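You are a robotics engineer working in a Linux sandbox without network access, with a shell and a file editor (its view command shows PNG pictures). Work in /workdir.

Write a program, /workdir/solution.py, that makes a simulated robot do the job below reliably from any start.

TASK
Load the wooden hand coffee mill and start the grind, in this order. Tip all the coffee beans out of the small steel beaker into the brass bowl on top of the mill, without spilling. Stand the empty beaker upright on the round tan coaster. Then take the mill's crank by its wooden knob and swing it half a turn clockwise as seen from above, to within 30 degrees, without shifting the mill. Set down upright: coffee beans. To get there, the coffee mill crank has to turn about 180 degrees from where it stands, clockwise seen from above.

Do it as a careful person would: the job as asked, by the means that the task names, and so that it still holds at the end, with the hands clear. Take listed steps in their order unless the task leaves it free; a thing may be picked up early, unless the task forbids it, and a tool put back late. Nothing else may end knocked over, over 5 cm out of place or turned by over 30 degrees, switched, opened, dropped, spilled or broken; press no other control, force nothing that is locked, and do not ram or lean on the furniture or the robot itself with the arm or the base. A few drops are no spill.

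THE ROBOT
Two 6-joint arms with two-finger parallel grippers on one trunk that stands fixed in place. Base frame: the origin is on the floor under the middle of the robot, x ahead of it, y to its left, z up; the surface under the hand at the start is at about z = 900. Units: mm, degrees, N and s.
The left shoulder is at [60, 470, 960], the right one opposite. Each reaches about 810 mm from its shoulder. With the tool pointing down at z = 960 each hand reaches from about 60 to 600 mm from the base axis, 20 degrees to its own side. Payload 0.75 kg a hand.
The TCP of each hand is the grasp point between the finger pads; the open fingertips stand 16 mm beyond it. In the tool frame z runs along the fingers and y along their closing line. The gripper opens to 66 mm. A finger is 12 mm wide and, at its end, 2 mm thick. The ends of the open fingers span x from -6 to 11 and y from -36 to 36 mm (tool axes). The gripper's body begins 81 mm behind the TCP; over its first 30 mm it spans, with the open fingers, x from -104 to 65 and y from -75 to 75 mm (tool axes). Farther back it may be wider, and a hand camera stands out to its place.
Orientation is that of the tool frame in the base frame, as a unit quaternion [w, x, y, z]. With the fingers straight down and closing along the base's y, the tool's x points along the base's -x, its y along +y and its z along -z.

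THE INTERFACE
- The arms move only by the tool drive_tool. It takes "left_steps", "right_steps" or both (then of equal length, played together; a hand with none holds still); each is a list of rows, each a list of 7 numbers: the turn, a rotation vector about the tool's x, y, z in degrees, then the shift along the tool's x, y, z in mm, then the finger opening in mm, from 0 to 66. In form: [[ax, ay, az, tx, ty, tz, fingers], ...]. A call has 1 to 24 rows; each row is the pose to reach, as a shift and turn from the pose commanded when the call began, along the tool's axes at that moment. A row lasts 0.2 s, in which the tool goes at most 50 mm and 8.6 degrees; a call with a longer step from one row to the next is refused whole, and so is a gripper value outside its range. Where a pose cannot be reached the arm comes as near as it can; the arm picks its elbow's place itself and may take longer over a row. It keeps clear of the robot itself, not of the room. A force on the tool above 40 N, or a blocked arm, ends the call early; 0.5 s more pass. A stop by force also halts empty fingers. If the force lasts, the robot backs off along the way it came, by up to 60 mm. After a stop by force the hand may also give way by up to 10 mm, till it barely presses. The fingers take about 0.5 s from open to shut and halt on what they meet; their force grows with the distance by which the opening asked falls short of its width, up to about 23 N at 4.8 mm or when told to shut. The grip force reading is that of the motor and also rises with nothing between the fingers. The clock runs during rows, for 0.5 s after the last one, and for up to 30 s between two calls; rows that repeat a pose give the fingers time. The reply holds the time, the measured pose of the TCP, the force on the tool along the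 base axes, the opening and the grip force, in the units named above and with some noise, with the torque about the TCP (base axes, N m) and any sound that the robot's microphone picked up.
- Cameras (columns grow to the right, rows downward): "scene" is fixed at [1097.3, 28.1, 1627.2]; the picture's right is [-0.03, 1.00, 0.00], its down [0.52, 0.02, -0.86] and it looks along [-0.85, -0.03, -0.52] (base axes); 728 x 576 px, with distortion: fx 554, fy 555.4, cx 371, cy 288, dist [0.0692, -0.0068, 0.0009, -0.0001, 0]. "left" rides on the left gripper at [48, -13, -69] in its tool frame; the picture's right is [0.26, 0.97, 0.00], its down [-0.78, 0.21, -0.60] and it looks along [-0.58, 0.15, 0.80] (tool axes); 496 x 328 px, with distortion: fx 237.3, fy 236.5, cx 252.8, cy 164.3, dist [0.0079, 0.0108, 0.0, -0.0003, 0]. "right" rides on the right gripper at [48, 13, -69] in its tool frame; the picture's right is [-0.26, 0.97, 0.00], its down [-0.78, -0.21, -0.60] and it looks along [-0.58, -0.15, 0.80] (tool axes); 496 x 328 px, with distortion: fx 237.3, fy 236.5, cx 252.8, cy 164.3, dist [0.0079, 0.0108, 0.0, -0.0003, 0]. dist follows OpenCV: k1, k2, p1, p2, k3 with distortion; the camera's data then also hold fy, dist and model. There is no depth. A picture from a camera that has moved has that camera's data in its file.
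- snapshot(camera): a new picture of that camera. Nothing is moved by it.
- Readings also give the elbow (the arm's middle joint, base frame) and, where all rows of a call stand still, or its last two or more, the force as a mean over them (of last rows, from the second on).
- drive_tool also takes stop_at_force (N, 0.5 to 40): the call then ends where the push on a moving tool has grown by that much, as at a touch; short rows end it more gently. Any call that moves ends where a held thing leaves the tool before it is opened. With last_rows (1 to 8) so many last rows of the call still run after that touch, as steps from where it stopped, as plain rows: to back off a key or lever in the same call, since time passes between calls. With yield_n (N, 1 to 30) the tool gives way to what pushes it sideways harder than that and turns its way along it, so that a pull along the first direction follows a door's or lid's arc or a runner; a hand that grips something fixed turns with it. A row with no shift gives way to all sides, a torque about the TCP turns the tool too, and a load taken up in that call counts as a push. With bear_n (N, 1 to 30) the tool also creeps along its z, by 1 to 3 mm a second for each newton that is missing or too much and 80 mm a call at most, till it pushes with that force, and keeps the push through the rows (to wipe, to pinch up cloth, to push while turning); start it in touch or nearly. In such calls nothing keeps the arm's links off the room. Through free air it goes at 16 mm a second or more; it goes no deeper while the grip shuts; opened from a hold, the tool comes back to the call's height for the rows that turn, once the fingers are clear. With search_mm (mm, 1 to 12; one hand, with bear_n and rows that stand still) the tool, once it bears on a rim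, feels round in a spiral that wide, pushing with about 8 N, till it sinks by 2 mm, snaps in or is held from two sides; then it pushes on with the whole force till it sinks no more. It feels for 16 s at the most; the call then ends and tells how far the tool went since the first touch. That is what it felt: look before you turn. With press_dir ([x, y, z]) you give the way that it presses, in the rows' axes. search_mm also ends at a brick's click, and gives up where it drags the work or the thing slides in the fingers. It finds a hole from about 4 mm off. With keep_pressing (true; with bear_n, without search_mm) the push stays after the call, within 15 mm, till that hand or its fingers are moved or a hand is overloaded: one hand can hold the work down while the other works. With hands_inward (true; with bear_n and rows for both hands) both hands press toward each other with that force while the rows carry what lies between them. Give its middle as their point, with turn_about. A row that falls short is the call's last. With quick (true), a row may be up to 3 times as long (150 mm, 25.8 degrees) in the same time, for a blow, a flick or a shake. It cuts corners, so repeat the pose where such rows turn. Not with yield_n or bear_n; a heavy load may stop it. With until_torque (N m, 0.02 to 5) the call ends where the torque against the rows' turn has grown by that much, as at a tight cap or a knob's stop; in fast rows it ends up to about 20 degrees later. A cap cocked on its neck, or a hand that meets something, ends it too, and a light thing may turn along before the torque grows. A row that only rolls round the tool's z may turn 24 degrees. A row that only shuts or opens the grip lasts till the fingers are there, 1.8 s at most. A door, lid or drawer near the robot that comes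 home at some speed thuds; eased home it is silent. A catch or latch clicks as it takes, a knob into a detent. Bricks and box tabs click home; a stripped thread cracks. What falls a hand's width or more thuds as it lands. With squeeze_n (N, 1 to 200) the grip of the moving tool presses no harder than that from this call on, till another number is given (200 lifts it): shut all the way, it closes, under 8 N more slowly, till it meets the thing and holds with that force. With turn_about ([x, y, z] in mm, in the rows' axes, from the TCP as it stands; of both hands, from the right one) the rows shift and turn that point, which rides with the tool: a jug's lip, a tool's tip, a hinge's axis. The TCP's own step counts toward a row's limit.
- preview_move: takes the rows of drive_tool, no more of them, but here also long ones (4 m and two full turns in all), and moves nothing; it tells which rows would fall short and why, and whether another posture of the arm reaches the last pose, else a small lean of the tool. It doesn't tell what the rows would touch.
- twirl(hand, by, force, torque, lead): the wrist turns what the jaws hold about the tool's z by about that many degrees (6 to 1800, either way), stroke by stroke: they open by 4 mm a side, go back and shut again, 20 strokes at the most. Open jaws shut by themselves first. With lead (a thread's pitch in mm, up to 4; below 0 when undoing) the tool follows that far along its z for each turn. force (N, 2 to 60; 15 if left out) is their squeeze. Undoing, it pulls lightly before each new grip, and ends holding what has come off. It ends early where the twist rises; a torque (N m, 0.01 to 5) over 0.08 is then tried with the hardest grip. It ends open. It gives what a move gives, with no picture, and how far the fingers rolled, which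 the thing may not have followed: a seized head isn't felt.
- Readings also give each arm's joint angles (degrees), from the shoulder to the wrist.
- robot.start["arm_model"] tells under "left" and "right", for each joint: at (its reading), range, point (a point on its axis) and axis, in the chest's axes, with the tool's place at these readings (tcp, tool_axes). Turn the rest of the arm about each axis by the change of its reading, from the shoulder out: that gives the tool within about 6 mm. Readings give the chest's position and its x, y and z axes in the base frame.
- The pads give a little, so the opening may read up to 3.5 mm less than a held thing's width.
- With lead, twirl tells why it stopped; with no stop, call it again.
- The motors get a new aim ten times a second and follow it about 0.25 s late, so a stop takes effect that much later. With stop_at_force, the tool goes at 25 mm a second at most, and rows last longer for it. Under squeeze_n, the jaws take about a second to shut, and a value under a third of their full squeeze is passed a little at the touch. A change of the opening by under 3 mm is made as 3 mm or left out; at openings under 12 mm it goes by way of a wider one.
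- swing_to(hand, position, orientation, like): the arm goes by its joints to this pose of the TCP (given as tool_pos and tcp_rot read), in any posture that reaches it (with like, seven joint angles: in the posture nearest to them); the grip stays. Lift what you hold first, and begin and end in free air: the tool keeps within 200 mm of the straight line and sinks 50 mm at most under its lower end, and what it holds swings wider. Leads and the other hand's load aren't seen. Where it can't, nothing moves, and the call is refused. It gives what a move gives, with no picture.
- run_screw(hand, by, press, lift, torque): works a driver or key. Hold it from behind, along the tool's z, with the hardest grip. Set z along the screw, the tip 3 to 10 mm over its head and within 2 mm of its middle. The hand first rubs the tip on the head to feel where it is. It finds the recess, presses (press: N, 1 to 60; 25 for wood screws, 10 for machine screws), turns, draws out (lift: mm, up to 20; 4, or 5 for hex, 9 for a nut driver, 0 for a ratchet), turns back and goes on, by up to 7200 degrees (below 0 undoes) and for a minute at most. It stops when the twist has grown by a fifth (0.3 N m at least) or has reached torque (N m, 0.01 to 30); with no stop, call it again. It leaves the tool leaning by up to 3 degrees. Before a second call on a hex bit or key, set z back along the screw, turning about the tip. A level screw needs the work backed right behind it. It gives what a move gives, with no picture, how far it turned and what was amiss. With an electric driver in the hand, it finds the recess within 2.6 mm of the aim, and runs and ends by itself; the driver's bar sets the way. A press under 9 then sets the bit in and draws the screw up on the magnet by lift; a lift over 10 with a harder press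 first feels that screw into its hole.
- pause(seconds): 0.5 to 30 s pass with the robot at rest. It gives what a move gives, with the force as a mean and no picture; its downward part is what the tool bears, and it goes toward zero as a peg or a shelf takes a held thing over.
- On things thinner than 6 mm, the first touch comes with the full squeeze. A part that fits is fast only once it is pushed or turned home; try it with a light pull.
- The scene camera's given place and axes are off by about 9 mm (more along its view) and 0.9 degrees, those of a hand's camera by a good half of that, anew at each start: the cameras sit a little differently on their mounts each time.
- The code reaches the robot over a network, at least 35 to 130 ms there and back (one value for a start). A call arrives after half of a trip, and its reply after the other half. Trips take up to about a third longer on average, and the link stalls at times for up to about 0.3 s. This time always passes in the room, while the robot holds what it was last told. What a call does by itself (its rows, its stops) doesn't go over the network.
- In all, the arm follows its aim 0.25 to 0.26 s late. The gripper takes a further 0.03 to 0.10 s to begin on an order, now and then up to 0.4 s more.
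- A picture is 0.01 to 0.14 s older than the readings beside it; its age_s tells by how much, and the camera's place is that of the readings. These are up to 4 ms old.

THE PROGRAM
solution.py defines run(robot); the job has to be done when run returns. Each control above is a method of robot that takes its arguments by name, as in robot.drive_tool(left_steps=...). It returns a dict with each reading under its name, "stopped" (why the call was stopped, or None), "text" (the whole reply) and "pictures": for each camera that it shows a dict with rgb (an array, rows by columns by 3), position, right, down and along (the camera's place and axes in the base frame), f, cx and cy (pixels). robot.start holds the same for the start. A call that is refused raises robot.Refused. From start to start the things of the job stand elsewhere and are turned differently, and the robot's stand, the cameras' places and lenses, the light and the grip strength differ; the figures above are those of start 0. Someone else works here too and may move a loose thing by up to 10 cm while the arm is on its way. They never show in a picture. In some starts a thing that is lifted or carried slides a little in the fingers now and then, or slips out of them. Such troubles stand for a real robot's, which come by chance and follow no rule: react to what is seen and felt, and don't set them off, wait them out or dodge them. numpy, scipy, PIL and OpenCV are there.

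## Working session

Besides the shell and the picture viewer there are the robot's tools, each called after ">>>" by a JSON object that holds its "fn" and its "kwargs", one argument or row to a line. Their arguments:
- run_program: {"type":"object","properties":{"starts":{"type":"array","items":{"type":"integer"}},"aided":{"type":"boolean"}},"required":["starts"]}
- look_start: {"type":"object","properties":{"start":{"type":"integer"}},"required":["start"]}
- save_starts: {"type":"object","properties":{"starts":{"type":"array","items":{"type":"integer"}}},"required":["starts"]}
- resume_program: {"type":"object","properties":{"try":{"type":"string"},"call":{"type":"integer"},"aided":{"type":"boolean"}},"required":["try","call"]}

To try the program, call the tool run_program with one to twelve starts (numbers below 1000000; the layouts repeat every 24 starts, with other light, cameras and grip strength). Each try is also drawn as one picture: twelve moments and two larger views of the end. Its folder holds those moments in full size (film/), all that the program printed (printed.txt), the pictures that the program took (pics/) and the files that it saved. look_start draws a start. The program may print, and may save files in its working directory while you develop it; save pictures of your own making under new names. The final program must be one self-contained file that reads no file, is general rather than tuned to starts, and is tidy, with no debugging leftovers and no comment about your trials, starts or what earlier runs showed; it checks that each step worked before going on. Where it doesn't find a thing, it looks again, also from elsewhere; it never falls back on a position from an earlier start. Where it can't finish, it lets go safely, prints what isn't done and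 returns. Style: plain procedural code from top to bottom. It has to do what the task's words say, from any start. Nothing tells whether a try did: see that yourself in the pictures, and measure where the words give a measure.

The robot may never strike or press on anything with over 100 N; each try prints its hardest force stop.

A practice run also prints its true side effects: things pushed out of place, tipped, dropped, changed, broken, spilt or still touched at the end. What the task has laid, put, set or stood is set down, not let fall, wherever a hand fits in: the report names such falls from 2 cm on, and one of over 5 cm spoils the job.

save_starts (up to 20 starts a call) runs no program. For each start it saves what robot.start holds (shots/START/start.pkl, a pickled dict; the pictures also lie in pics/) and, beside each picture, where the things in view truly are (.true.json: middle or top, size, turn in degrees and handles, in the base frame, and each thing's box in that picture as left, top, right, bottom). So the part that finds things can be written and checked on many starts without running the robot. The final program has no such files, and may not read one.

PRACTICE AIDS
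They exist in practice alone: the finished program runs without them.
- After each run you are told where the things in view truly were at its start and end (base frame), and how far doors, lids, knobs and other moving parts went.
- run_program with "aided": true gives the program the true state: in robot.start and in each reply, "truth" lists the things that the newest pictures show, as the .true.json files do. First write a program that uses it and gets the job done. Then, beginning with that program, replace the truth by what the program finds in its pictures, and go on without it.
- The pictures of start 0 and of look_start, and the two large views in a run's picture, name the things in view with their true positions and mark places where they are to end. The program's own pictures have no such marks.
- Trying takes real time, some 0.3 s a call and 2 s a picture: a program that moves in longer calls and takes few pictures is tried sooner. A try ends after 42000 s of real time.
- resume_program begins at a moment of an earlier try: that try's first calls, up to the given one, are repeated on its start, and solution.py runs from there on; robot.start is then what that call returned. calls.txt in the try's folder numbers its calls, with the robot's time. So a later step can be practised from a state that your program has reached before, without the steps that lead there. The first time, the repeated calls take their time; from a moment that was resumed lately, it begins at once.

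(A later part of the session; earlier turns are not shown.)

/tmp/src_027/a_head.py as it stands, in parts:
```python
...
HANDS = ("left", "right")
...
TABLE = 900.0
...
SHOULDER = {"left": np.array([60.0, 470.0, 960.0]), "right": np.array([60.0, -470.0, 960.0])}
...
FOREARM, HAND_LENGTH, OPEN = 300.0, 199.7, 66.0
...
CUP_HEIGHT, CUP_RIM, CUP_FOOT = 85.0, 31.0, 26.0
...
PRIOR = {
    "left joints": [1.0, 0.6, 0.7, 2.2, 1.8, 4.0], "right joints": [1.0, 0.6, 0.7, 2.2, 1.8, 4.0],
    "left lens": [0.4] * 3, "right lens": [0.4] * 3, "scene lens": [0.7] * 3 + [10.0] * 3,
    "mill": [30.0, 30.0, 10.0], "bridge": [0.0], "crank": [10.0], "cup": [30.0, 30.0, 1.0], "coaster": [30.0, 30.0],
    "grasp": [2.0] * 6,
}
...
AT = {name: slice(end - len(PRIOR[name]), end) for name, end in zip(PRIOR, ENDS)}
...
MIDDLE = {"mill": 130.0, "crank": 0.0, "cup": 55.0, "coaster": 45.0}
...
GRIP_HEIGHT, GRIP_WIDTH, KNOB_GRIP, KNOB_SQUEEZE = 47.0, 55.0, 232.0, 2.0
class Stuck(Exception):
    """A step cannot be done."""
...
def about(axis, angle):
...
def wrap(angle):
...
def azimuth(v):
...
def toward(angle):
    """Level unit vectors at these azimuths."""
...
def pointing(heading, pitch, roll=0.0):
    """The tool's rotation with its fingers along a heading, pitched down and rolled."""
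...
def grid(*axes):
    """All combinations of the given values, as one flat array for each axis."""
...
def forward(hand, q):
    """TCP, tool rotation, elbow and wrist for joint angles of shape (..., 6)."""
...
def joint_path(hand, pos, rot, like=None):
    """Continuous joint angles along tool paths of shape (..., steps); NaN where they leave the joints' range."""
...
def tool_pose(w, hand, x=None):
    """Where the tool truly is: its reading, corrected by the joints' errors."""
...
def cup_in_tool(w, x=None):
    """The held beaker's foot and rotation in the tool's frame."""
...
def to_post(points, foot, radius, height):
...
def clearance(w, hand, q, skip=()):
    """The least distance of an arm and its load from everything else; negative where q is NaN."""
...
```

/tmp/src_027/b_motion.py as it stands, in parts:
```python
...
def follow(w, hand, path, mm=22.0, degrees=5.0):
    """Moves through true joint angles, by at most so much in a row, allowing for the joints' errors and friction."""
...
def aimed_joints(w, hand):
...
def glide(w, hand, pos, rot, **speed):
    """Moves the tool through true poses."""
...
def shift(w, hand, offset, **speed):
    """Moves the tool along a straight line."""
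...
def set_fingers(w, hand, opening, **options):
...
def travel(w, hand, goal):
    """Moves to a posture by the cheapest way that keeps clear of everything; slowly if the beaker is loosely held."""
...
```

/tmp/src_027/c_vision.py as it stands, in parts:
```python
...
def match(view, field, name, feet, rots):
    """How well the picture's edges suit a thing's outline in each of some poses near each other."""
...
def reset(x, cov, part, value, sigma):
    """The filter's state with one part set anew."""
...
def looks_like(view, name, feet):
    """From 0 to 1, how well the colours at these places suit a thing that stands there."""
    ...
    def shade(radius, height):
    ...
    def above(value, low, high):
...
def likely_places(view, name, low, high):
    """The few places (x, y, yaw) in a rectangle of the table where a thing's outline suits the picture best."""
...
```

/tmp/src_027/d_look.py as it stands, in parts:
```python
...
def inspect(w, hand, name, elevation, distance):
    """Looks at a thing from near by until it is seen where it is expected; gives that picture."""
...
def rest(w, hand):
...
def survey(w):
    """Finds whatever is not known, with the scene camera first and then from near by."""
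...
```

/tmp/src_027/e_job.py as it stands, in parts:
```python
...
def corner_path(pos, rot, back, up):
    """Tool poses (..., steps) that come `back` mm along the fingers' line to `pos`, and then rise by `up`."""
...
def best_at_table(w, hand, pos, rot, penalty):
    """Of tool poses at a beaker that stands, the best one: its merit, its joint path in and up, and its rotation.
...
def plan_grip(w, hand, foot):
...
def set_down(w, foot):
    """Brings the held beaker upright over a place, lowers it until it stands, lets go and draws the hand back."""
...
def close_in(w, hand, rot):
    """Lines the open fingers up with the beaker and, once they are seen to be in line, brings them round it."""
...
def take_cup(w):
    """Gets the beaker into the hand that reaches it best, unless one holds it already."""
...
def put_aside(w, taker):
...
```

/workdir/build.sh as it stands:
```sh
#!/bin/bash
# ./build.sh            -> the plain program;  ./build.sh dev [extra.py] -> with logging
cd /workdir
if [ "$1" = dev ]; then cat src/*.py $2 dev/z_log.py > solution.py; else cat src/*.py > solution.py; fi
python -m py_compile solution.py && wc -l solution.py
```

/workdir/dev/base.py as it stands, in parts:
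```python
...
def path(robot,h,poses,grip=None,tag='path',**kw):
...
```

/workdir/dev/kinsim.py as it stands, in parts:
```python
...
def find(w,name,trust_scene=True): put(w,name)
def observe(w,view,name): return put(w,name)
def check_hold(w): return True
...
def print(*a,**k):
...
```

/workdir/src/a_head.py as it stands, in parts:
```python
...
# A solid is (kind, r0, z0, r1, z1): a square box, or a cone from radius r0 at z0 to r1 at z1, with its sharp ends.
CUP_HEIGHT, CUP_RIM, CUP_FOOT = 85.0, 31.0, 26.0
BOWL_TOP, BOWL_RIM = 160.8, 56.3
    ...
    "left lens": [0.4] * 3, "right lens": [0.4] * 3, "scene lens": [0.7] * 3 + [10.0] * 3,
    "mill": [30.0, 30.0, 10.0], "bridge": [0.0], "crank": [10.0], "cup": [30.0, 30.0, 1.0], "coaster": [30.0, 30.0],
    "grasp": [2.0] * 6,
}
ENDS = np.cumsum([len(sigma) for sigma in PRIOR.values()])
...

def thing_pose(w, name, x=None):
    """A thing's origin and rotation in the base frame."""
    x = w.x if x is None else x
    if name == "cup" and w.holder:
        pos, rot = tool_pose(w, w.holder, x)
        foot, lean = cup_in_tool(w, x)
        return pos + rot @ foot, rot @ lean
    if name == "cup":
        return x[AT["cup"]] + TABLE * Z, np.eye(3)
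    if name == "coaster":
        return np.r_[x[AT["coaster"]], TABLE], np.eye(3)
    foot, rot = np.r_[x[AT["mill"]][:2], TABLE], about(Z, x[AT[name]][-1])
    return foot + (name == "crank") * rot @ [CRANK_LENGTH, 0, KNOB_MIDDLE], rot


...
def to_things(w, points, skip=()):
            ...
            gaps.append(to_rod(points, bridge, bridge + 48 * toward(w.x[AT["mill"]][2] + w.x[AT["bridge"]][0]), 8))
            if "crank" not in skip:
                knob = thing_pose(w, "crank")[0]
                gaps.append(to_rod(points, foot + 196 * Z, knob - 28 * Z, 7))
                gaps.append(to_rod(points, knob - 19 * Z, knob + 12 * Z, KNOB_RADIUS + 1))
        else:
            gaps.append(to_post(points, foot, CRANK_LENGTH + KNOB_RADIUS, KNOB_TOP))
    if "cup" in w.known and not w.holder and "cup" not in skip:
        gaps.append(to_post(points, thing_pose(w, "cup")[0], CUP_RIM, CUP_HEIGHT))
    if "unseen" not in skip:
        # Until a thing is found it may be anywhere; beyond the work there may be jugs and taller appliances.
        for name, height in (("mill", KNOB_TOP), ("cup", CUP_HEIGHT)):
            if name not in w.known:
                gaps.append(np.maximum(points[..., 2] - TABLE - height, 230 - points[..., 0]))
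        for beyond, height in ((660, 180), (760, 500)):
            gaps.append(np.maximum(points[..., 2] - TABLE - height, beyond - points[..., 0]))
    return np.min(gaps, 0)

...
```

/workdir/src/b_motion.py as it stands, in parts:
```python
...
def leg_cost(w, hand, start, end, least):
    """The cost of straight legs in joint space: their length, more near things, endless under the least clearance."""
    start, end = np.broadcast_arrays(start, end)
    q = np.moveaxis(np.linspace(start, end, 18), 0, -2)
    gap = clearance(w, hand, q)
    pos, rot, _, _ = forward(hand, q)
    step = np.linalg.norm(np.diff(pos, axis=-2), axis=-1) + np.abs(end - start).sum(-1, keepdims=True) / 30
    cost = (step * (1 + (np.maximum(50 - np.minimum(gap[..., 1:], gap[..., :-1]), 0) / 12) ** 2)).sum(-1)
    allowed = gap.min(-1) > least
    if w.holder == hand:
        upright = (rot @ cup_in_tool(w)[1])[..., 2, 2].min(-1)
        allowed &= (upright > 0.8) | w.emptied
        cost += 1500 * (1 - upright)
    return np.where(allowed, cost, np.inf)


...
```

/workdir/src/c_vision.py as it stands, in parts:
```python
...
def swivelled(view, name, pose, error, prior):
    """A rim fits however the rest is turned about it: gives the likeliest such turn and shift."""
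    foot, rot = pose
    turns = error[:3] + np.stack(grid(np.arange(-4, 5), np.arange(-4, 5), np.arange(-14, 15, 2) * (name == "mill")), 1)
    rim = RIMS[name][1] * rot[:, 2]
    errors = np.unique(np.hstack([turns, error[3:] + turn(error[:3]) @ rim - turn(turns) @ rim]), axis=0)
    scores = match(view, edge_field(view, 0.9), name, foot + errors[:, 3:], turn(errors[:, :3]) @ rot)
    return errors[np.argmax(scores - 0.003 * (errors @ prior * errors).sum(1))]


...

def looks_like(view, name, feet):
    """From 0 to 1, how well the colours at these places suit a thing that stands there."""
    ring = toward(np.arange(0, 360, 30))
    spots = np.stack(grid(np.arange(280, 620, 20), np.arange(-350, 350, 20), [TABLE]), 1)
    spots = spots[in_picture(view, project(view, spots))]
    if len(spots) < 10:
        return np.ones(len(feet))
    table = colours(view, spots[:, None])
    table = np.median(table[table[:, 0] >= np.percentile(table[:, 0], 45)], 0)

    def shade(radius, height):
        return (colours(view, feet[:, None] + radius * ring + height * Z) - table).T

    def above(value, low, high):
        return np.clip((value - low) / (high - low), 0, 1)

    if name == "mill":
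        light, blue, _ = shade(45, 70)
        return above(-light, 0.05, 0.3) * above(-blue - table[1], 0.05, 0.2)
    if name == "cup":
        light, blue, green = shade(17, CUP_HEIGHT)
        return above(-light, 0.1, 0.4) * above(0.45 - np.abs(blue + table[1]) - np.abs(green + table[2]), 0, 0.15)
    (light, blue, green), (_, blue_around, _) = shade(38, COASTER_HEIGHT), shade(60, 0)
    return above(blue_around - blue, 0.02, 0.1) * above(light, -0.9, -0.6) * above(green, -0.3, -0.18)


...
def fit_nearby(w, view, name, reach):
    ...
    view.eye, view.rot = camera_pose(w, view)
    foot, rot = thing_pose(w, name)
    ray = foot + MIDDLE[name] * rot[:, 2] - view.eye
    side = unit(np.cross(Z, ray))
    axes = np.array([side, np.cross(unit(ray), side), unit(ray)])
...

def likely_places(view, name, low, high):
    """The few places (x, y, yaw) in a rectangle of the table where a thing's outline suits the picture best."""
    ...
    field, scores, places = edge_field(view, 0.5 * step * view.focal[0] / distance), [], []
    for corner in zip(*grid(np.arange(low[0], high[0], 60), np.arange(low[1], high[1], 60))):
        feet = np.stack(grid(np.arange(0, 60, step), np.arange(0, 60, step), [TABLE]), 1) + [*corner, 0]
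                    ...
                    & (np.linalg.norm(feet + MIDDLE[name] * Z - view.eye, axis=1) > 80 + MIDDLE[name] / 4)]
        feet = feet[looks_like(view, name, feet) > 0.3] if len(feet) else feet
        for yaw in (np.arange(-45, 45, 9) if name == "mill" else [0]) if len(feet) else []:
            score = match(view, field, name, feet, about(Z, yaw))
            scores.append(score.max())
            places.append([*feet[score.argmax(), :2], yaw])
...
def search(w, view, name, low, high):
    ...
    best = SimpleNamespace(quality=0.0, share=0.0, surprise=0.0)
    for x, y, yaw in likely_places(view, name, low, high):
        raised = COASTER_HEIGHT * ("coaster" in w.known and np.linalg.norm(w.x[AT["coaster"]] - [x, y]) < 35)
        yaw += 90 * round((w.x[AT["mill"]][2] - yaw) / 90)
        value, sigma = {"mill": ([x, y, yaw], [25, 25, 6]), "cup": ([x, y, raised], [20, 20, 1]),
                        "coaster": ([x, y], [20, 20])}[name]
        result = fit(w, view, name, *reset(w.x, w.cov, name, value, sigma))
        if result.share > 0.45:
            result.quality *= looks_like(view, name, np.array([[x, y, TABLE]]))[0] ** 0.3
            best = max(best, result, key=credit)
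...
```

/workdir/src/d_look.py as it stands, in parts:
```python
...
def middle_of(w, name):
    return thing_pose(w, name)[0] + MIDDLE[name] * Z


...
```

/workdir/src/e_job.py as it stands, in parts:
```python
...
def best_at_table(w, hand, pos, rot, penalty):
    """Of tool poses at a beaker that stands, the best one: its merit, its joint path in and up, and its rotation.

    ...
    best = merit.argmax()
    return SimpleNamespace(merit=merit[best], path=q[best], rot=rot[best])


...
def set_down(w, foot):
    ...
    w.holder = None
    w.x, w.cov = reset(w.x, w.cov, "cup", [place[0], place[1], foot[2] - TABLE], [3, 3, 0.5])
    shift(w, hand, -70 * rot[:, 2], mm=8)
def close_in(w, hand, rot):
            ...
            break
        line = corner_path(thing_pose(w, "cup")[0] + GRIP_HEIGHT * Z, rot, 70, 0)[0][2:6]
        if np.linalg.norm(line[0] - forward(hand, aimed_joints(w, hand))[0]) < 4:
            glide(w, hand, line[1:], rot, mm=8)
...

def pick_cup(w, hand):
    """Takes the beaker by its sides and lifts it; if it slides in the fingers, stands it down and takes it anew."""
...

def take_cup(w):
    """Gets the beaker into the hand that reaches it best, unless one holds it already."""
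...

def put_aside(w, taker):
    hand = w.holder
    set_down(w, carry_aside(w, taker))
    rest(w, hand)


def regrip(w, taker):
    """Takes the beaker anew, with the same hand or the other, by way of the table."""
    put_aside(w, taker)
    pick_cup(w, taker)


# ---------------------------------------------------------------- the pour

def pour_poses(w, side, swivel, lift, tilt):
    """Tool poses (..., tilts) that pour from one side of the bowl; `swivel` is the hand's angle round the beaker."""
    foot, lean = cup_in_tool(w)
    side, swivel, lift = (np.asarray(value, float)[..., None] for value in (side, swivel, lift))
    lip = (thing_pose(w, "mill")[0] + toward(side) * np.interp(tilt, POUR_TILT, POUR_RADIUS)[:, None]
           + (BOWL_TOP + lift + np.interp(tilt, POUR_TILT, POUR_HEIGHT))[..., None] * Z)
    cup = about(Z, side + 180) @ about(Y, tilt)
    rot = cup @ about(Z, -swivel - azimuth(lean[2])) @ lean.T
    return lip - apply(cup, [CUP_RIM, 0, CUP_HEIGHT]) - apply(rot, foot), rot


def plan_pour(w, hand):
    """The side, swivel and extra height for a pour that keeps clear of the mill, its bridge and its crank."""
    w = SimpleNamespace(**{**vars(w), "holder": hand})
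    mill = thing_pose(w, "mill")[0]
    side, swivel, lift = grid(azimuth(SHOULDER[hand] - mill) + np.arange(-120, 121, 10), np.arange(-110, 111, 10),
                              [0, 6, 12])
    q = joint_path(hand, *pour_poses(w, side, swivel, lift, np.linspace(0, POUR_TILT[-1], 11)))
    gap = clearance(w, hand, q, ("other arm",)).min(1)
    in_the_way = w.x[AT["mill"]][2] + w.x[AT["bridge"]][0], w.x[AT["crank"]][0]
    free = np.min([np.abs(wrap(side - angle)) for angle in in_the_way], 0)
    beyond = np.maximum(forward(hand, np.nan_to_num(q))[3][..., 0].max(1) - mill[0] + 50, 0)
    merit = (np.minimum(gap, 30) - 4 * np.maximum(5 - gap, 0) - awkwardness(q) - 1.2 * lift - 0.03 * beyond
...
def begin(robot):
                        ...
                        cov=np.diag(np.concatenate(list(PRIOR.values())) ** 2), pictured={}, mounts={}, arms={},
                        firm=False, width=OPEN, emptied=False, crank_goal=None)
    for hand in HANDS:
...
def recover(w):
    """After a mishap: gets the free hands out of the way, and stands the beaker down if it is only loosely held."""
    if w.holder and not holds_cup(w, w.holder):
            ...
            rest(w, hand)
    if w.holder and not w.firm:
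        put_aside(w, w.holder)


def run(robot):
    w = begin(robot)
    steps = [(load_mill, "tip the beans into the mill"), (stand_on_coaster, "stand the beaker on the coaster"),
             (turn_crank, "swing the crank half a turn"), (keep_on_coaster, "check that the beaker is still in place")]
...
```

```bash
cd /workdir && python - <<'EOF'
import re
def sub(path, old, new, n=1):
    s=open(path).read()
    assert s.count(old)==n, (path, old, s.count(old))
    open(path,'w').write(s.replace(old,new))
A,B,C,D,E=[f'src/{n}.py' for n in ('a_head','b_motion','c_vision','d_look','e_job')]
sub(A,'CUP_HEIGHT, CUP_RIM, CUP_FOOT = 85.0, 31.0, 26.0','CUP_HEIGHT, CUP_RIM, CUP_FOOT, FALLEN_TILT = 85.0, 31.0, 26.0, 86.6')
sub(A,'''    "mill": [30.0, 30.0, 10.0], "bridge": [0.0], "crank": [10.0], "cup": [30.0, 30.0, 1.0], "coaster": [30.0, 30.0],
    "grasp": [2.0] * 6,
''','''    "mill": [30.0, 30.0, 10.0], "bridge": [0.0], "crank": [10.0], "cup": [30.0, 30.0, 1.0, 0.0],
    "coaster": [30.0, 30.0], "grasp": [2.0] * 6,
''')
sub(A,'''def thing_pose(w, name, x=None):''','''def resting_pose(w, name, yaw):
    """A thing's origin from its place on the table, and its rotation; a fallen beaker's place is under its middle."""
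    if name == "cup" and w.fallen:
        return CUP_FOOT * Z - CUP_HEIGHT / 2 * toward(yaw), about(Z, yaw) @ about(Y, FALLEN_TILT)
    return 0 * Z, about(Z, yaw)


def thing_pose(w, name, x=None):''')
sub(A,'''        return x[AT["cup"]] + TABLE * Z, np.eye(3)
''','''        offset, rot = resting_pose(w, name, x[AT["cup"]][3])
        return x[AT["cup"]][:3] + TABLE * Z + offset, rot
''')
sub(A,'''        gaps.append(to_post(points, thing_pose(w, "cup")[0], CUP_RIM, CUP_HEIGHT))
''','''        foot, rot = thing_pose(w, "cup")
        gaps.append(to_post((points - foot) @ rot, 0 * Z, CUP_RIM, CUP_HEIGHT))
''')
sub(B,'''        allowed &= (upright > 0.8) | w.emptied
''','''        allowed &= (upright > min(0.8, thing_pose(w, "cup")[1][2, 2] - 0.15)) | w.emptied
''')
sub(C,'''np.arange(-14, 15, 2) * (name == "mill")), 1)''','''np.arange(-14, 15, 2) * (name == "mill")), 1)''')
sub(C,'def looks_like(view, name, feet):','def looks_like(w, view, name, feet):')
sub(C,'''        light, blue, green = shade(17, CUP_HEIGHT)
        return above(-light, 0.1, 0.4) * above(0.45 - np.abs(blue + table[1]) - np.abs(green + table[2]), 0, 0.15)
''','''        light, blue, green = shade(17, CUP_RIM if w.fallen else CUP_HEIGHT)
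        grey = above(0.45 - np.abs(blue + table[1]) - np.abs(green + table[2]), 0, 0.15)
        return grey if w.fallen else grey * above(-light, 0.1, 0.4)
''')
sub(C,'def likely_places(view, name, low, high):','def likely_places(w, view, name, low, high):')
sub(C,'''    for corner in zip(*grid(np.arange(low[0]''','''    yaws = {"mill": np.arange(-45, 45, 9), "cup": np.arange(0, 360, 9) if w.fallen else [0], "coaster": [0]}[name]
    for corner in zip(*grid(np.arange(low[0]''')
sub(C,'''        feet = feet[looks_like(view, name, feet) > 0.3] if len(feet) else feet
        for yaw in (np.arange(-45, 45, 9) if name == "mill" else [0]) if len(feet) else []:
            score = match(view, field, name, feet, about(Z, yaw))
''','''        feet = feet[looks_like(w, view, name, feet) > 0.3] if len(feet) else feet
        for yaw in yaws if len(feet) else []:
            offset, rot = resting_pose(w, name, yaw)
            score = match(view, field, name, feet + offset, rot)
''')
sub(C,'''    for x, y, yaw in likely_places(view, name, low, high):
''','''    for x, y, yaw in likely_places(w, view, name, low, high):
''')
sub(C,'''        yaw += 90 * round((w.x[AT["mill"]][2] - yaw) / 90)
        value, sigma = {"mill": ([x, y, yaw], [25, 25, 6]), "cup": ([x, y, raised], [20, 20, 1]),
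                        "coaster": ([x, y], [20, 20])}[name]
''','''        value, sigma = {"mill": ([x, y, yaw + 90 * round((w.x[AT["mill"]][2] - yaw) / 90)], [25, 25, 6]),
                        "cup": ([x, y, raised, yaw], [20, 20, 1, 8 * w.fallen]), "coaster": ([x, y], [20, 20])}[name]
''')
sub(C,'looks_like(view, name, np.array','looks_like(w, view, name, np.array')
sub(D,'''    return thing_pose(w, name)[0] + MIDDLE[name] * Z
''','''    foot, rot = thing_pose(w, name)
    return foot + MIDDLE[name] * rot[:, 2]
''')
sub(E,'''"""Of tool poses at a beaker that stands, the best one''','''"""Of tool poses at a beaker on the table, the best one''')
sub(E,'''    return SimpleNamespace(merit=merit[best], path=q[best], rot=rot[best])
''','''    return SimpleNamespace(merit=merit[best], hand=hand, path=q[best], rot=rot[best])
''')
sub(E,'[place[0], place[1], foot[2] - TABLE], [3, 3, 0.5])','[place[0], place[1], foot[2] - TABLE, 0], [3, 3, 0.5, 0])')
sub(E,'''        line = corner_path(thing_pose(w, "cup")[0] + GRIP_HEIGHT * Z, rot, 70, 0)[0][2:6]
''','''        foot, axes = thing_pose(w, "cup")
        line = corner_path(foot + GRIP_HEIGHT * axes[:, 2], rot, 70, 0)[0][2:6]
''')
s=open(E).read()
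a=s.index('def pick_cup(w, hand):'); b=s.index('def take_cup(w):')
s=s[:a]+'''def seize(w, plan):
    """Shuts the fingers on the beaker as planned; tells whether they hold it, and draws them back if not."""
    hand = plan.hand
    if plan.merit < -20:
        raise Stuck(f"the beaker is out of the {hand} hand's reach")
    travel(w, hand, plan.path[0])
    if close_in(w, hand, plan.rot):
        w.width = set_fingers(w, hand, 0, squeeze_n=200)
        if abs(w.width - GRIP_WIDTH) < 4:
            (pos, rot), (foot, axes) = tool_pose(w, hand), thing_pose(w, "cup")
            held, lean = (foot - pos) @ rot, rot.T @ axes
            w.holder, w.firm, w.grasp = hand, True, (held - Y * (held + GRIP_HEIGHT * lean[:, 2])[1], lean)
            w.x, w.cov = reset(w.x, w.cov, "grasp", 0, PRIOR["grasp"])
            return True
        set_fingers(w, hand, OPEN)
    follow(w, hand, plan.path[:1], mm=10)
    return False


def pick_cup(w, hand):
    """Takes the beaker by its sides and lifts it; if it slides in the fingers, stands it down and takes it anew."""
    for _ in range(8):
        observe(w, inspect(w, hand, "cup", 55, 240), "mill")
        foot = thing_pose(w, "cup")[0]
        if seize(w, plan_grip(w, hand, foot)):
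            shift(w, hand, 20 * Z, mm=6)
            shift(w, hand, 35 * Z, mm=10)
            if check_hold(w):
                return
            set_down(w, foot)
    raise Stuck("the beaker cannot be picked up")


'''+s[b:]
open(E,'w').write(s)
sub(E,'''    put_aside(w, taker)
    pick_cup(w, taker)

''','''    put_aside(w, taker)
    pick_cup(w, taker)


def find_lost_cup(w):
    """Searches for the beaker as it would stand, and then as it would lie on its side."""
    w.fallen = False
    with suppress(Stuck):
        return find(w, "cup")
    w.fallen = True
    find(w, "cup")
    print("The beaker has fallen on its side" + ("." if w.emptied else "; beans may have been spilt."))


def stand_up(w):
    """Takes the fallen beaker from above, lifts it mouth first and stands it on a free spot."""
    hand = "left" if w.x[AT["cup"]][1] > 0 else "right"
    aside, pitch, roll = grid([-10, 0, 10], [23, 32, 41], [0, 180])
    penalty = 0.5 * np.abs(aside) + np.where(roll, 3 * (43 - pitch), 0.2 * (pitch - 23))
    for _ in range(4):
        observe(w, inspect(w, hand, "cup", 75, 240), "mill")
        foot, axes = thing_pose(w, "cup")
        grips = foot + GRIP_HEIGHT * axes[:, 2], axes @ pointing(aside, pitch, roll), penalty
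        plan = max((best_at_table(w, each, *grips) for each in HANDS),
                   key=lambda each: each.merit + 10 * (each.hand == hand))
        if plan.hand != hand:
            rest(w, hand)
            hand = plan.hand
        elif seize(w, plan):
            w.fallen, w.firm, share = False, False, np.linspace(0, 1, 7)[1:]
            pos, rot, _, _ = forward(hand, aimed_joints(w, hand))
            glide(w, hand, pos + 80 * share[:, None] * Z, about(axes[:, 1], -35 * share) @ rot, mm=6, degrees=3)
            return put_aside(w, hand)
    raise Stuck("the fallen beaker cannot be picked up")

''')
sub(E,'firm=False, width=OPEN, emptied=False, crank_goal=None)','firm=False, width=OPEN, fallen=False, emptied=False, crank_goal=None)')
sub(E,'''gets the free hands out of the way, and stands the beaker down if it is only loosely held."""''','''gets the free hands out of the way, and stands the beaker if it is loosely held or fallen."""''')
sub(E,'''    if w.holder and not w.firm:
        put_aside(w, w.holder)
''','''    if w.holder and not w.firm:
        put_aside(w, w.holder)
    if w.grasp and "cup" not in w.known:
        find_lost_cup(w)
    if w.fallen:
        stand_up(w)
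''')
EOF
./build.sh; cat dev/z_log.py; cat dev/x_play.py | head -60; sed -n 1,200p dev/kinsim.py
```

```text
1623 solution.py

# ================= development logging =================
import pickle, time, traceback, sys
np.set_printoptions(precision=1, suppress=True, linewidth=200)
_LOG=[]; _TXT=open('log.txt','w'); _TRUTH={}; _N=[0]; _W=[None]
def note(*a):
    print(*a, file=_TXT, flush=True)
class _Robot:
    def __init__(s, r): s.r=r; s.start=r.start; s.Refused=r.Refused; s.n=0; s.take(r.start)
    def take(s, r):
        for t in r.get('truth') or []: _TRUTH[t['name']]=t
    def __getattr__(s, name):
        def call(**kw):
            s.n+=1
            try: r=getattr(s.r,name)(**kw)
            except s.Refused as e:
                note(s.n,name,'REFUSED',e); raise
            s.take(r)
            if name not in ('snapshot','pause'):
                h=kw.get('hand') or ('left' if 'left_steps' in kw else 'right')
                w=_W[0]; arm=w.arms[h]; p,R=read_pose(r,h); a,A,_,_=forward(h,arm.aim)
                stack=[f.name for f in traceback.extract_stack()[:-1] if f.name not in ('_run_module_as_main','_run_code','<module>','run','_run','call','drive','follow','wrapped')][-3:]
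                extra=[f'{k}={str(v)[:90]}' for k,v in r.items() if k not in ('text','pictures','truth','time_s') and not k.startswith(('left','right','chest')) and v]
                note(f"{s.n} t{r['time_s']:.1f} {'/'.join(stack)} {h[0]} n{len(kw.get(h+'_steps',[]))} pos{p} miss{p-a} rot{turn_vector(R@A.T)} q{read_joints(r,h).round(0).astype(int)} F{np.array(r[h+'_ft_force'])} w{r[h+'_width']} g{r[h+'_finger_force']}",*extra)
            _LOG.append((name,{k:v for k,v in kw.items()},{k:v for k,v in r.items() if k!='pictures'}))
            return r
        return call
_begin,_snapshot,_fit,_adopt,_run=begin,snapshot,fit,adopt,run
_LAST=[None]; _VIEWS=[]
def begin(robot):
    w=_W[0]=_begin(robot); note('mounts',{h:round(m.quality,2) for h,m in w.mounts.items()}); return w
def _state(w):
    return pickle.loads(pickle.dumps(SimpleNamespace(**{k:v for k,v in vars(w).items() if k not in('robot','reply')},reply={k:v for k,v in w.reply.items() if k!='pictures'})))
def snapshot(w,camera):
    v=_snapshot(w,camera); v.n=len(_VIEWS); v.drawn=[]; _LAST[0]=v
    stack=[f.name for f in traceback.extract_stack()[:-1] if f.name not in ('_run_module_as_main','_run_code','<module>','run','_run')][-3:]
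    v.tag='/'.join(stack); v.state=_state(w); v.truth=dict(_TRUTH); _VIEWS.append(v); note(f'   picture {v.n} {camera} {v.tag}')
    return v
def fit(w,view,name,x,cov,guess=None):
    r=_fit(w,view,name,x,cov,guess)
    if x is w.x and (r.quality<GOOD_FIT[name] or r.surprise>25): note(f'      poor {name} q{r.quality:.2f} share{r.share:.2f} surprise{r.surprise:.0f}')
    return r
def adopt(w,name,result,**k):
    before=thing_pose(w,name)[0]; ok=_adopt(w,name,result,**k); v=_LAST[0]
    foot,rot=thing_pose(w,name); t=_TRUTH.get({'mill':'coffee mill','cup':'coffee bean cup','coaster':'coaster','crank':'coffee mill crank'}[name])
    err=''
    if t:
        if name=='crank': err=f"err {wrap(w.x[AT['crank']][0]-azimuth(np.array(t['handles'][0])-t['pivot'])):.1f} {foot-t['handles'][0]} true mill {_TRUTH['coffee mill']['centre'][:2]} {_TRUTH['coffee mill']['yaw']} now {t['now']}"
        else:
            e=foot+rot[:,2]*{'mill':92,'cup':42.5,'coaster':3.5}[name]-t['centre']; err=f'err {e}'
            if name=='cup': err+=f" tilt {np.degrees(np.arccos(rot[2,2].clip(-1,1))):.0f}/{t.get('tilt')}"
    note(f"      {'adopt' if ok else 'FAIL'} {name} q{result.quality:.2f} share{result.share:.2f} surprise{result.surprise:.0f} at {foot} moved {foot-before} {err}", w.x[AT['grasp']] if name=='cup' and w.holder else w.x[AT[name]][-1].round(1) if name in('mill','crank') else '')
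    if ok:
        v.eye,v.rot=camera_pose(w,v); v.drawn.append(project(v,foot+seen_outline(w,v,name,foot,rot)[0]))
    return ok
def run(robot):
    t0=time.process_time()
    try: _run(_Robot(robot))
    except Exception: note(traceback.format_exc()); print(traceback.format_exc()[-400:])
    finally:
        for v in _VIEWS: v.image=np.clip(v.image*140+.5,0,255).astype(np.uint8); v.fingers=v.fingers.astype(np.uint8)
        pickle.dump((_LOG,_VIEWS),open('log.pkl','wb'))
        w=_W[0]; note('joints',w.x[AT['left joints']],w.x[AT['right joints']],'cpu',round(time.process_time()-t0))

def run(robot):
    w = begin(robot)
    for name in ("mill", "cup"):
        find(w, name)
    hand = "right"
    view = inspect(w, hand, "cup", 55, 240)
    refine(w, view, "mill")
    off = w.x[AT["right joints"]]
    A = np.array([48, -47, 158, 4, 4, 0.]) + off
    B = np.array([47.2, -21.8, 155.7, 1.3, -19.7, 2.2]) + off
    swing(w, hand, A); snapshot(w, hand)
    swing(w, hand, B); snapshot(w, hand)
    w.reply = w.robot.pause(seconds=2); snapshot(w, hand)
    for joint, steps in ((0, [-1, -2, -3, -4, -6, -4, -2, 0, 2, 4, 0]), (3, [-3, -6, -9, -3, 0, 5, 0]), (5, [6, -6, 0]), (1, [-4, -8, 0])):
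        for d in steps:
            follow(w, hand, (B + d * np.eye(6)[joint])[None], mm=4, degrees=1)
            snapshot(w, hand)
"""Runs the job with perfect arms and stubbed vision, to test the planning."""
exec(open('/workdir/dev/off.py').read())
import traceback
LINE=[];S=SimpleNamespace()
class Kin:
    class Refused(Exception): pass
    def __init__(s,d): s.start=d;s.r={k:v for k,v in d.items() if k!='pictures'};s.n=0
    def sync(s,h):
        w=S.w;a=w.arms[h];q=a.aim;p,R,_,_=forward(h,q)
        if w.holder==h:
            f,l=cup_in_tool(w);ground=907 if np.linalg.norm((p+R@f)[:2]-S.T['coaster'])<40 else 900
            p=p+Z*max(0,ground-(p+R@f)[2])
        s.r=dict(s.r);s.r[h+'_joint angles']=np.insert(q*JOINT_SIGN[h],2,0).tolist();s.r[h+'_tool_pos']=p.tolist();s.r[h+'_tcp_rot']=np.roll(Rotation.from_matrix(R).as_quat(),1).tolist()
        s.r[h+'_width']=66. if a.opening>60 else 55. if p[2]<1060 or w.holder==h else 22.;s.r['stopped']=None;s.n+=1;return s.r
    def swing_to(s,hand,**k):
        w=S.w;q0=read_joints(s.r,hand);g=clearance(w,hand,np.linspace(q0,w.arms[hand].aim,40));S.gap=min(S.gap,g[3:-3].min()-min(0,min(g[0],g[-1])-20)*0)
        if g.min()<10: LINE.append(f'[swing {hand[0]} gap {g.min():.0f} ends {g[0]:.0f} {g[-1]:.0f}]')
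        return s.sync(hand)
    def drive_tool(s,**k): return s.sync('left' if 'left_steps' in k else 'right')
    def pause(s,**k): return s.r
def snapshot(w,camera):
    v=SimpleNamespace(camera=camera,image=np.ones((9,9,3),np.float32),focal=1,centre=0,dist=np.zeros(5))
    if camera!='scene': v.eye,v.rot=camera_pose(w,v)
    return v
def put(w,name):
    if name=='cup' and name in w.known: return True
    w.x[AT[name]]=S.T[name];w.known.add(name);return True
def find(w,name,trust_scene=True): put(w,name)
def observe(w,view,name): return put(w,name)
def check_hold(w): return True
def sight(w,hand,view,name,reach): return True
def fit_nearby(w,view,name,reach): return fit(w,view,name,w.x,w.cov)
def find_crank(w,view):
    if 'crank' not in w.known: put(w,'crank')
    return True
def find_bridge(w,view): w.x[AT['bridge']]=180
def check_arrival(w,hand): pass
def fit(w,view,name,x,cov,guess=None): return SimpleNamespace(quality=1,surprise=0,share=1,x=x,cov=cov)
_begin=begin
def begin(r): S.w=_begin(r);return S.w
def spy(name,fmt):
    f=globals()[name]
    def g(*a,**k):
        r=f(*a,**k)
        if not name.startswith('plan') or sys._getframe(1).f_code.co_name not in ('take_cup','<lambda>','<listcomp>','put_aside','carry_aside'): LINE.append(fmt(a,r))
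        return r
    globals()[name]=g
hd=lambda a,r:f'{wrap(azimuth(r.rot[:,2])-azimuth(a[2]-SHOULDER[a[1]])):.0f}/{-np.degrees(np.arcsin(r.rot[2,2])):.0f}/e{r.path[:,2].max():.0f}'
spy('plan_grip',lambda a,r:f'grip{a[1][0].upper()} {r.merit:.0f} {hd(a,r)}')
spy('plan_set_down',lambda a,r:f'set{a[1][0].upper()} {r.merit:.0f}')
spy('plan_pour',lambda a,r:f'pour{a[1][0].upper()} {r.merit:.0f}')
spy('pour',lambda a,r:f'POUR {wrap(a[1].way[0]-a[0].x[AT["mill"]][2]):.0f}/{a[1].way[1]:.0f}/{a[1].way[2]:.0f} g{a[1].gap:.0f} q3 {a[1].path[:,2].min():.0f}')
spy('looks_empty',lambda a,r:('up' if thing_pose(a[0],'cup')[1][2,2]>.9 else '')+('' if r else '?'))
spy('carry_aside',lambda a,r:f'aside@{r[0]:.0f},{r[1]:.0f}')
spy('regrip',lambda a,r:'HO')
spy('set_down',lambda a,r:f'down@{a[1][0]:.0f},{a[1][1]:.0f}')
def print(*a,**k):
    if k: __builtins__.print(*a,**k)
    elif not a[0].startswith('Done'): LINE.append(a[0])
spy('stroke',lambda a,r:f'{a[1].hand[0].upper()}{a[1].merit:.0f}/{a[1].way[2]:.0f}')
def simulate(s,shake=0,seed=0):
    d,T=load(s);m=T['coffee mill'];rng=np.random.default_rng(seed*100+s)
    S.T={'mill':np.r_[m['centre'][:2],m['yaw']-90],'crank':m['yaw']-40,'cup':np.r_[T['coffee bean cup']['centre'][:2],0],'coaster':np.array(T['coaster']['centre'][:2])}
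    while shake:
        n=rng.choice(['mill','cup','coaster']);new=dict(S.T);new[n]=new[n].copy();new[n][:2]+=toward(rng.uniform(0,360))[:2]*rng.uniform(.5,1)*shake
        D=lambda a,b:np.linalg.norm(new[a][:2]-new[b][:2])
        if D('mill','cup')>125 and D('mill','coaster')>135 and D('cup','coaster')>90 and 280<new[n][0]<570: S.T=new;LINE.append(f'{n}{new[n][:2].astype(int)}');break
    S.gap=999;r=Kin(d)
    try: run(r)
    except Stuck as e: LINE.append(f'STUCK {e} in '+'/'.join(f.name for f in traceback.extract_tb(e.__traceback__)[2:]))
    print(s,'|'.join(LINE),f'| gap {S.gap:.0f} n {r.n}',flush=True);LINE.clear()
if __name__=='__main__':
    import os
    if os.environ.get('X'): exec(open('/workdir/dev/'+os.environ['X']).read())
    for s in range(int(sys.argv[1]),int(sys.argv[2])): simulate(s,float(sys.argv[3]) if len(sys.argv)>3 else 0,int(sys.argv[4]) if len(sys.argv)>4 else 0)
```

```bash
cd /workdir && sed -i 's/    if w.grasp and "cup" not in w.known:/    if "mill" in w.known and "cup" not in w.known:/' src/e_job.py && cat > dev/x_fall.py <<'EOF'

# ---- test harness: lays the beaker on its side several times
_LAID=[0]; _RNG=[None]
def lay(w):
    if _RNG[0] is None: _RNG[0]=np.random.default_rng(int(w.robot.start['pictures']['scene']['rgb'].sum())%100000)
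    rng=_RNG[0]
    survey(w); take_cup(w); hand=w.holder
    held,lean=cup_in_tool(w)
    for _ in range(300):
        spot=np.r_[rng.uniform(320,500), thing_pose(w,'cup')[0][1]+rng.uniform(-70,70), TABLE]
        if np.linalg.norm(spot-thing_pose(w,'mill')[0])<150 or np.linalg.norm(spot-thing_pose(w,'coaster')[0])<105: continue
        h0=azimuth(spot-SHOULDER[hand]); d=rng.choice([rng.uniform(-165,165),rng.choice([-1,1])*rng.uniform(150,165)])
        t=np.r_[np.linspace(0,75,8),np.full(12,75),FALLEN_TILT,FALLEN_TILT]; y=h0+d*np.r_[np.zeros(8),np.linspace(0,1,12),1,1]
        rot=about(Z,y)@about(Y,t)@about(Z,-azimuth(lean[2]))@lean.T
        pos=spot+np.r_[np.full(20,150.),80,0][:,None]*Z
        pos[-1,2]=TABLE+CUP_FOOT+3-(rot[-1]@held)[2]
        q=joint_path(hand,pos,rot)
        if clearance(w,hand,q,('table',)).min()>12: break
    else: raise Stuck('test: no way to lay it')
    travel(w,hand,q[0]); follow(w,hand,q[1:-1],mm=12,degrees=5); follow(w,hand,q[-1:],mm=6)
    set_fingers(w,hand,OPEN); w.holder=None; w.known.discard('cup')
    shift(w,hand,120*Z); rest(w,hand)
    print(f'laid at {spot[:2].round()} heading {wrap(y[-1]):.0f} ({d:.0f} off the {hand} arm)')
    raise Stuck('test')
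_load_mill,_stand_on_coaster=load_mill,stand_on_coaster
def load_mill(w):
    if _LAID[0]<1:
        _LAID[0]+=1; lay(w)
    _load_mill(w)
def stand_on_coaster(w,within=13):
    if _LAID[0]<3:
        _LAID[0]+=1; lay(w)
    _stand_on_coaster(w,within)
def turn_crank(w): pass
def keep_on_coaster(w): pass
EOF
./build.sh dev dev/x_fall.py; cat lg; cat dev/off.py; cat dev/sum.py
```

```text
1721 solution.py
#!/bin/bash
# lg RUN START [grep pattern]
f=$(printf "runs/%03d_start%d/log.txt" $1 $2)
sed 's/ miss\[[^]]*\] rot\[[^]]*\]//; s/ F\[[^]]*\]//; s/ true mill.*now/ now/; s/share/sh/; s/surprise/su/; s/  */ /g' $f | grep -E "${3:-.}" | cut -c1-${W:-150}
import sys; sys.path[:0]=['/workdir']
from lib import *
import glob,time
for f in sorted(glob.glob('/workdir/src/*.py')): exec(compile(open(f).read(),f,'exec'))
np.set_printoptions(precision=1,suppress=True,linewidth=170)
class Fake:
    def __init__(s,d): s.d=d;s.start=d
    def snapshot(s,camera): return s.d
def blank(d):
    w=SimpleNamespace(robot=Fake(d),reply=d,x=np.zeros(ENDS[-1]),cov=np.diag(np.concatenate(list(PRIOR.values()))**2),known=set(),holder=None,grasp=None,pictured={h:read_joints(d,h) for h in HANDS})
    return w
def draw(w,view,names,x=None,size=None,r=None):
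    x=w.x if x is None else x
    view.eye,view.rot=camera_pose(w,view,x);U=[]
    for n in names:
        foot,rot=thing_pose(w,n,x);U.append(project(view,foot+seen_outline(w,view,n,foot,rot)[0]))
    U=np.vstack(U);rgb=np.clip(view.image*140,0,255).astype(np.uint8)
    if size is None or not len(U):
        im=rgb.copy();V=U
    else:
        c=(U.max(0)+U.min(0))/2;r=r or (U.max(0)-U.min(0)).max()/2+10;k=size/2/r;im=crop(rgb,c[0],c[1],r,k);V=(U-c+r)*k
    for u in V: cv2.circle(im,(int(round(u[0])),int(round(u[1]))),1,(0,255,0),-1)
    return im
import pickle
def replay(run,start,n):
    """the world and view as they were when picture n was taken"""
    d=glob.glob(f'/workdir/runs/{int(run):03d}_start{start}')[0]
    V=pickle.load(open(d+'/log.pkl','rb'))[1];v=V[n];v.image=v.image.astype(np.float32)/140;v.fingers=v.fingers.astype(np.float32)
    return v.state,v
"""one line a try: what was unusual"""
import sys,glob,re,pickle,numpy as np
for d in sorted(glob.glob(f'/workdir/runs/{int(sys.argv[1]):03d}_start*'),key=lambda d:int(d.split('start')[1])):
    T=open(d+'/log.txt').read().splitlines();out=[];pic=''
    w=[];strokes=0;grips=0;last=None;low=1
    for l in T:
        m=re.match(r'\s+picture (\d+) (\w+) (\S+)',l)
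        if m: pic=f"#{m[1]}{m[2][0]}:{m[3].split('/')[-1] if not m[3].endswith('look') else m[3].split('/')[0]}"
        m=re.match(r'\s+FAIL (\w+) (q\S+)',l)
        if m: out.append(f'F{m[1]}{m[2][2:]}{pic}')
        m=re.match(r'\s+adopt (\w+) q(\S+).* moved \[([^]]*)\]',l)
        if m:
            mv=np.linalg.norm([float(a) for a in m[3].split()])
            if 14<mv<250 and m[1]!='crank': out.append(f'M{m[1]}{mv:.0f}{pic}')
            e=re.search(r'err \[([^]]*)\]',l)
            if e and np.linalg.norm([float(a) for a in e[1].split()])>13 and 'scene' not in pic and 's:' not in pic: out.append(f'E{m[1]}{np.linalg.norm([float(a) for a in e[1].split()]):.0f}{pic}')
        if 'stopped=' in l: out.append('STOP'+l.split()[0]+(':left' if 'held thin' in l else ':'+l.split('stopped=')[1][-45:]))
        if 'sound' in l: out.append('SOUND'+l.split()[0]+l.split('sound')[1][:30])
        if 'set_fingers' in l and 'pick_cup/set_fingers' in l: grips+=1
        if 'stroke/set_fingers' in l: strokes+=.5
        if 'Traceback' in l: out.append('CRASH')
        m=re.search(r' w([\d.]+) g([\d.]+)',l)
        if m and 40<float(m[1])<63:
            if not w or abs(float(m[1])-w[-1])>.45: w.append(float(m[1]))
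            g=m[2] if len(w)==1 else g
    n=[l.split()[0] for l in T if l[0].isdigit()][-1]
    print(d.split('start')[1],f'n{n} grips{grips} strokes{strokes:.0f} g{g} w',*w,'|',*out[:14])
```

>>> {"fn": "run_program", "kwargs": {
  "starts": [122,3],
  "aided": true
}}

```text
start 122: the program ran to its end; ended at 596 s after 415 calls; force stops 0; side effects: none; picture: runs/028_start122/film.png
truly, at the start (base frame, mm): coffee bean cup middle [400.0, -291.0, 943.0], turned 157.0 degrees; coffee mill middle [466.0, -110.0, 992.0], turned 63.0 degrees; coaster middle [418.0, 123.0, 903.0], turned 155.0 degrees; coffee mill crank middle [516.0, -89.0, 1113.0], turned to 40.0 degrees (shut 0.0, open 360.0); egg cup middle [330.0, -596.0, 924.0], turned 90.0 degrees; water jug middle [581.0, -392.0, 975.0], turned -100.0 degrees; kitchen scale tare button middle [569.0, 345.0, 919.0], slid to -0.0 (shut 0.0, open 2.0); wooden spoon middle [560.0, -640.0, 908.0], turned -87.0 degrees; kitchen scale middle [655.0, 400.0, 909.0], turned -90.0 degrees
truly, at the end (base frame, mm): coffee bean cup middle [419.0, 124.0, 950.0], turned -118.0 degrees; coffee mill middle [466.0, -110.0, 992.0], turned 63.0 degrees; coaster middle [418.0, 123.0, 904.0], turned 155.0 degrees; coffee mill crank middle [516.0, -89.0, 1114.0], turned to 40.0 degrees (shut 0.0, open 360.0); egg cup middle [330.0, -596.0, 924.0], turned 90.0 degrees; water jug middle [581.0, -392.0, 975.0], turned -100.0 degrees; kitchen scale tare button middle [569.0, 345.0, 919.0], slid to -0.0 (shut 0.0, open 2.0); wooden spoon middle [560.0, -640.0, 908.0], turned -87.0 degrees; kitchen scale middle [655.0, 400.0, 909.0], turned -90.0 degrees
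truly, parts that move: coffee mill crank turns from 0 (shut) to 360 (open) degrees: 40 at the start, 40 to 40 on the way, 40 at the end; kitchen scale tare button slides from 0 (shut) to 2 (open) mm: -0 at the start, -0 to -0 on the way, -0 at the end
laid at [ 342. -339.] heading -99 (-124 off the right arm)
Trouble while trying to tip the beans into the mill: test.
The beaker has fallen on its side; beans may have been spilt.
laid at [ 364. -268.] heading -117 (-150 off the right arm)
Trouble while trying to stand the beaker on the coaster: test.
The beaker has fallen on its side.
laid at [ 386. -311.] heading 8 (-18 off the right arm)
Trouble while trying to stand the beaker on the coaster: test.
The beaker has fallen on its side.
Done: the beans are in the mill, the beaker stands on the coaster and the crank is turned.

start 3: the program ran to its end; ended at 146 s after 97 calls; force stops 0; side effects: bean cup tipped; bean cup is still touched; picture: runs/028_start3/film.png
truly, at the start (base frame, mm): coffee bean cup middle [375.0, -201.0, 943.0], turned -18.0 degrees; coffee mill middle [495.0, -28.0, 992.0], turned 71.0 degrees; coaster middle [306.0, 115.0, 903.0], turned -41.0 degrees; coffee mill crank middle [542.0, 0.0, 1113.0], turned to 40.0 degrees (shut 0.0, open 360.0); egg cup middle [389.0, -600.0, 924.0], turned 90.0 degrees; water jug middle [581.0, -492.0, 975.0], turned -100.0 degrees; kitchen scale tare button middle [569.0, 245.0, 919.0], slid to -0.0 (shut 0.0, open 2.0)
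truly, at the end (base frame, mm): coffee bean cup middle [334.0, -181.0, 1006.0], turned -142.0 degrees; coffee mill middle [495.0, -28.0, 992.0], turned 71.0 degrees; coaster middle [306.0, 115.0, 903.0], turned -41.0 degrees; coffee mill crank middle [542.0, 0.0, 1113.0], turned to 40.0 degrees (shut 0.0, open 360.0); pasta dough middle [645.0, -280.0, 917.0], turned -90.0 degrees; dough plate middle [645.0, -280.0, 908.0], turned -90.0 degrees; water jug middle [581.0, -492.0, 975.0], turned -100.0 degrees; orange half middle [675.0, 5.0, 931.0], turned -90.0 degrees; juice glass middle [725.0, -110.0, 943.0], turned -90.0 degrees; kitchen scale tare button middle [569.0, 245.0, 919.0], slid to -0.0 (shut 0.0, open 2.0); fruit board middle [675.0, 50.0, 907.0], turned -90.0 degrees; orange half middle [675.0, 95.0, 931.0], turned -90.0 degrees
truly, parts that move: coffee mill crank turns from 0 (shut) to 360 (open) degrees: 40 at the start, 40 to 40 on the way, 40 at the end; kitchen scale tare button slides from 0 (shut) to 2 (open) mm: -0 at the start, -0 to -0 on the way, -0 at the end
laid at [ 335. -173.] heading -161 (152 off the right arm)
Trouble while trying to tip the beans into the mill: test.
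The beaker has fallen on its side; beans may have been spilt.
Trouble while trying to tip the beans into the mill: the right arm finds no free way.
Trouble while trying to tip the beans into the mill: the right arm finds no free way.
Trouble while trying to tip the beans into the mill: the right arm finds no free way.
Trouble while trying to tip the beans into the mill: the right arm finds no free way.
Trouble while trying to tip the beans into the mill: the right arm finds no free way.
Trouble while trying to tip the beans into the mill: the right arm finds no free way.
Trouble while trying to tip the beans into the mill: the right arm finds no free way.
Not done: tip the beans into the mill; stand the beaker on the coaster; swing the crank half a turn; check that the beaker is still in place.
```

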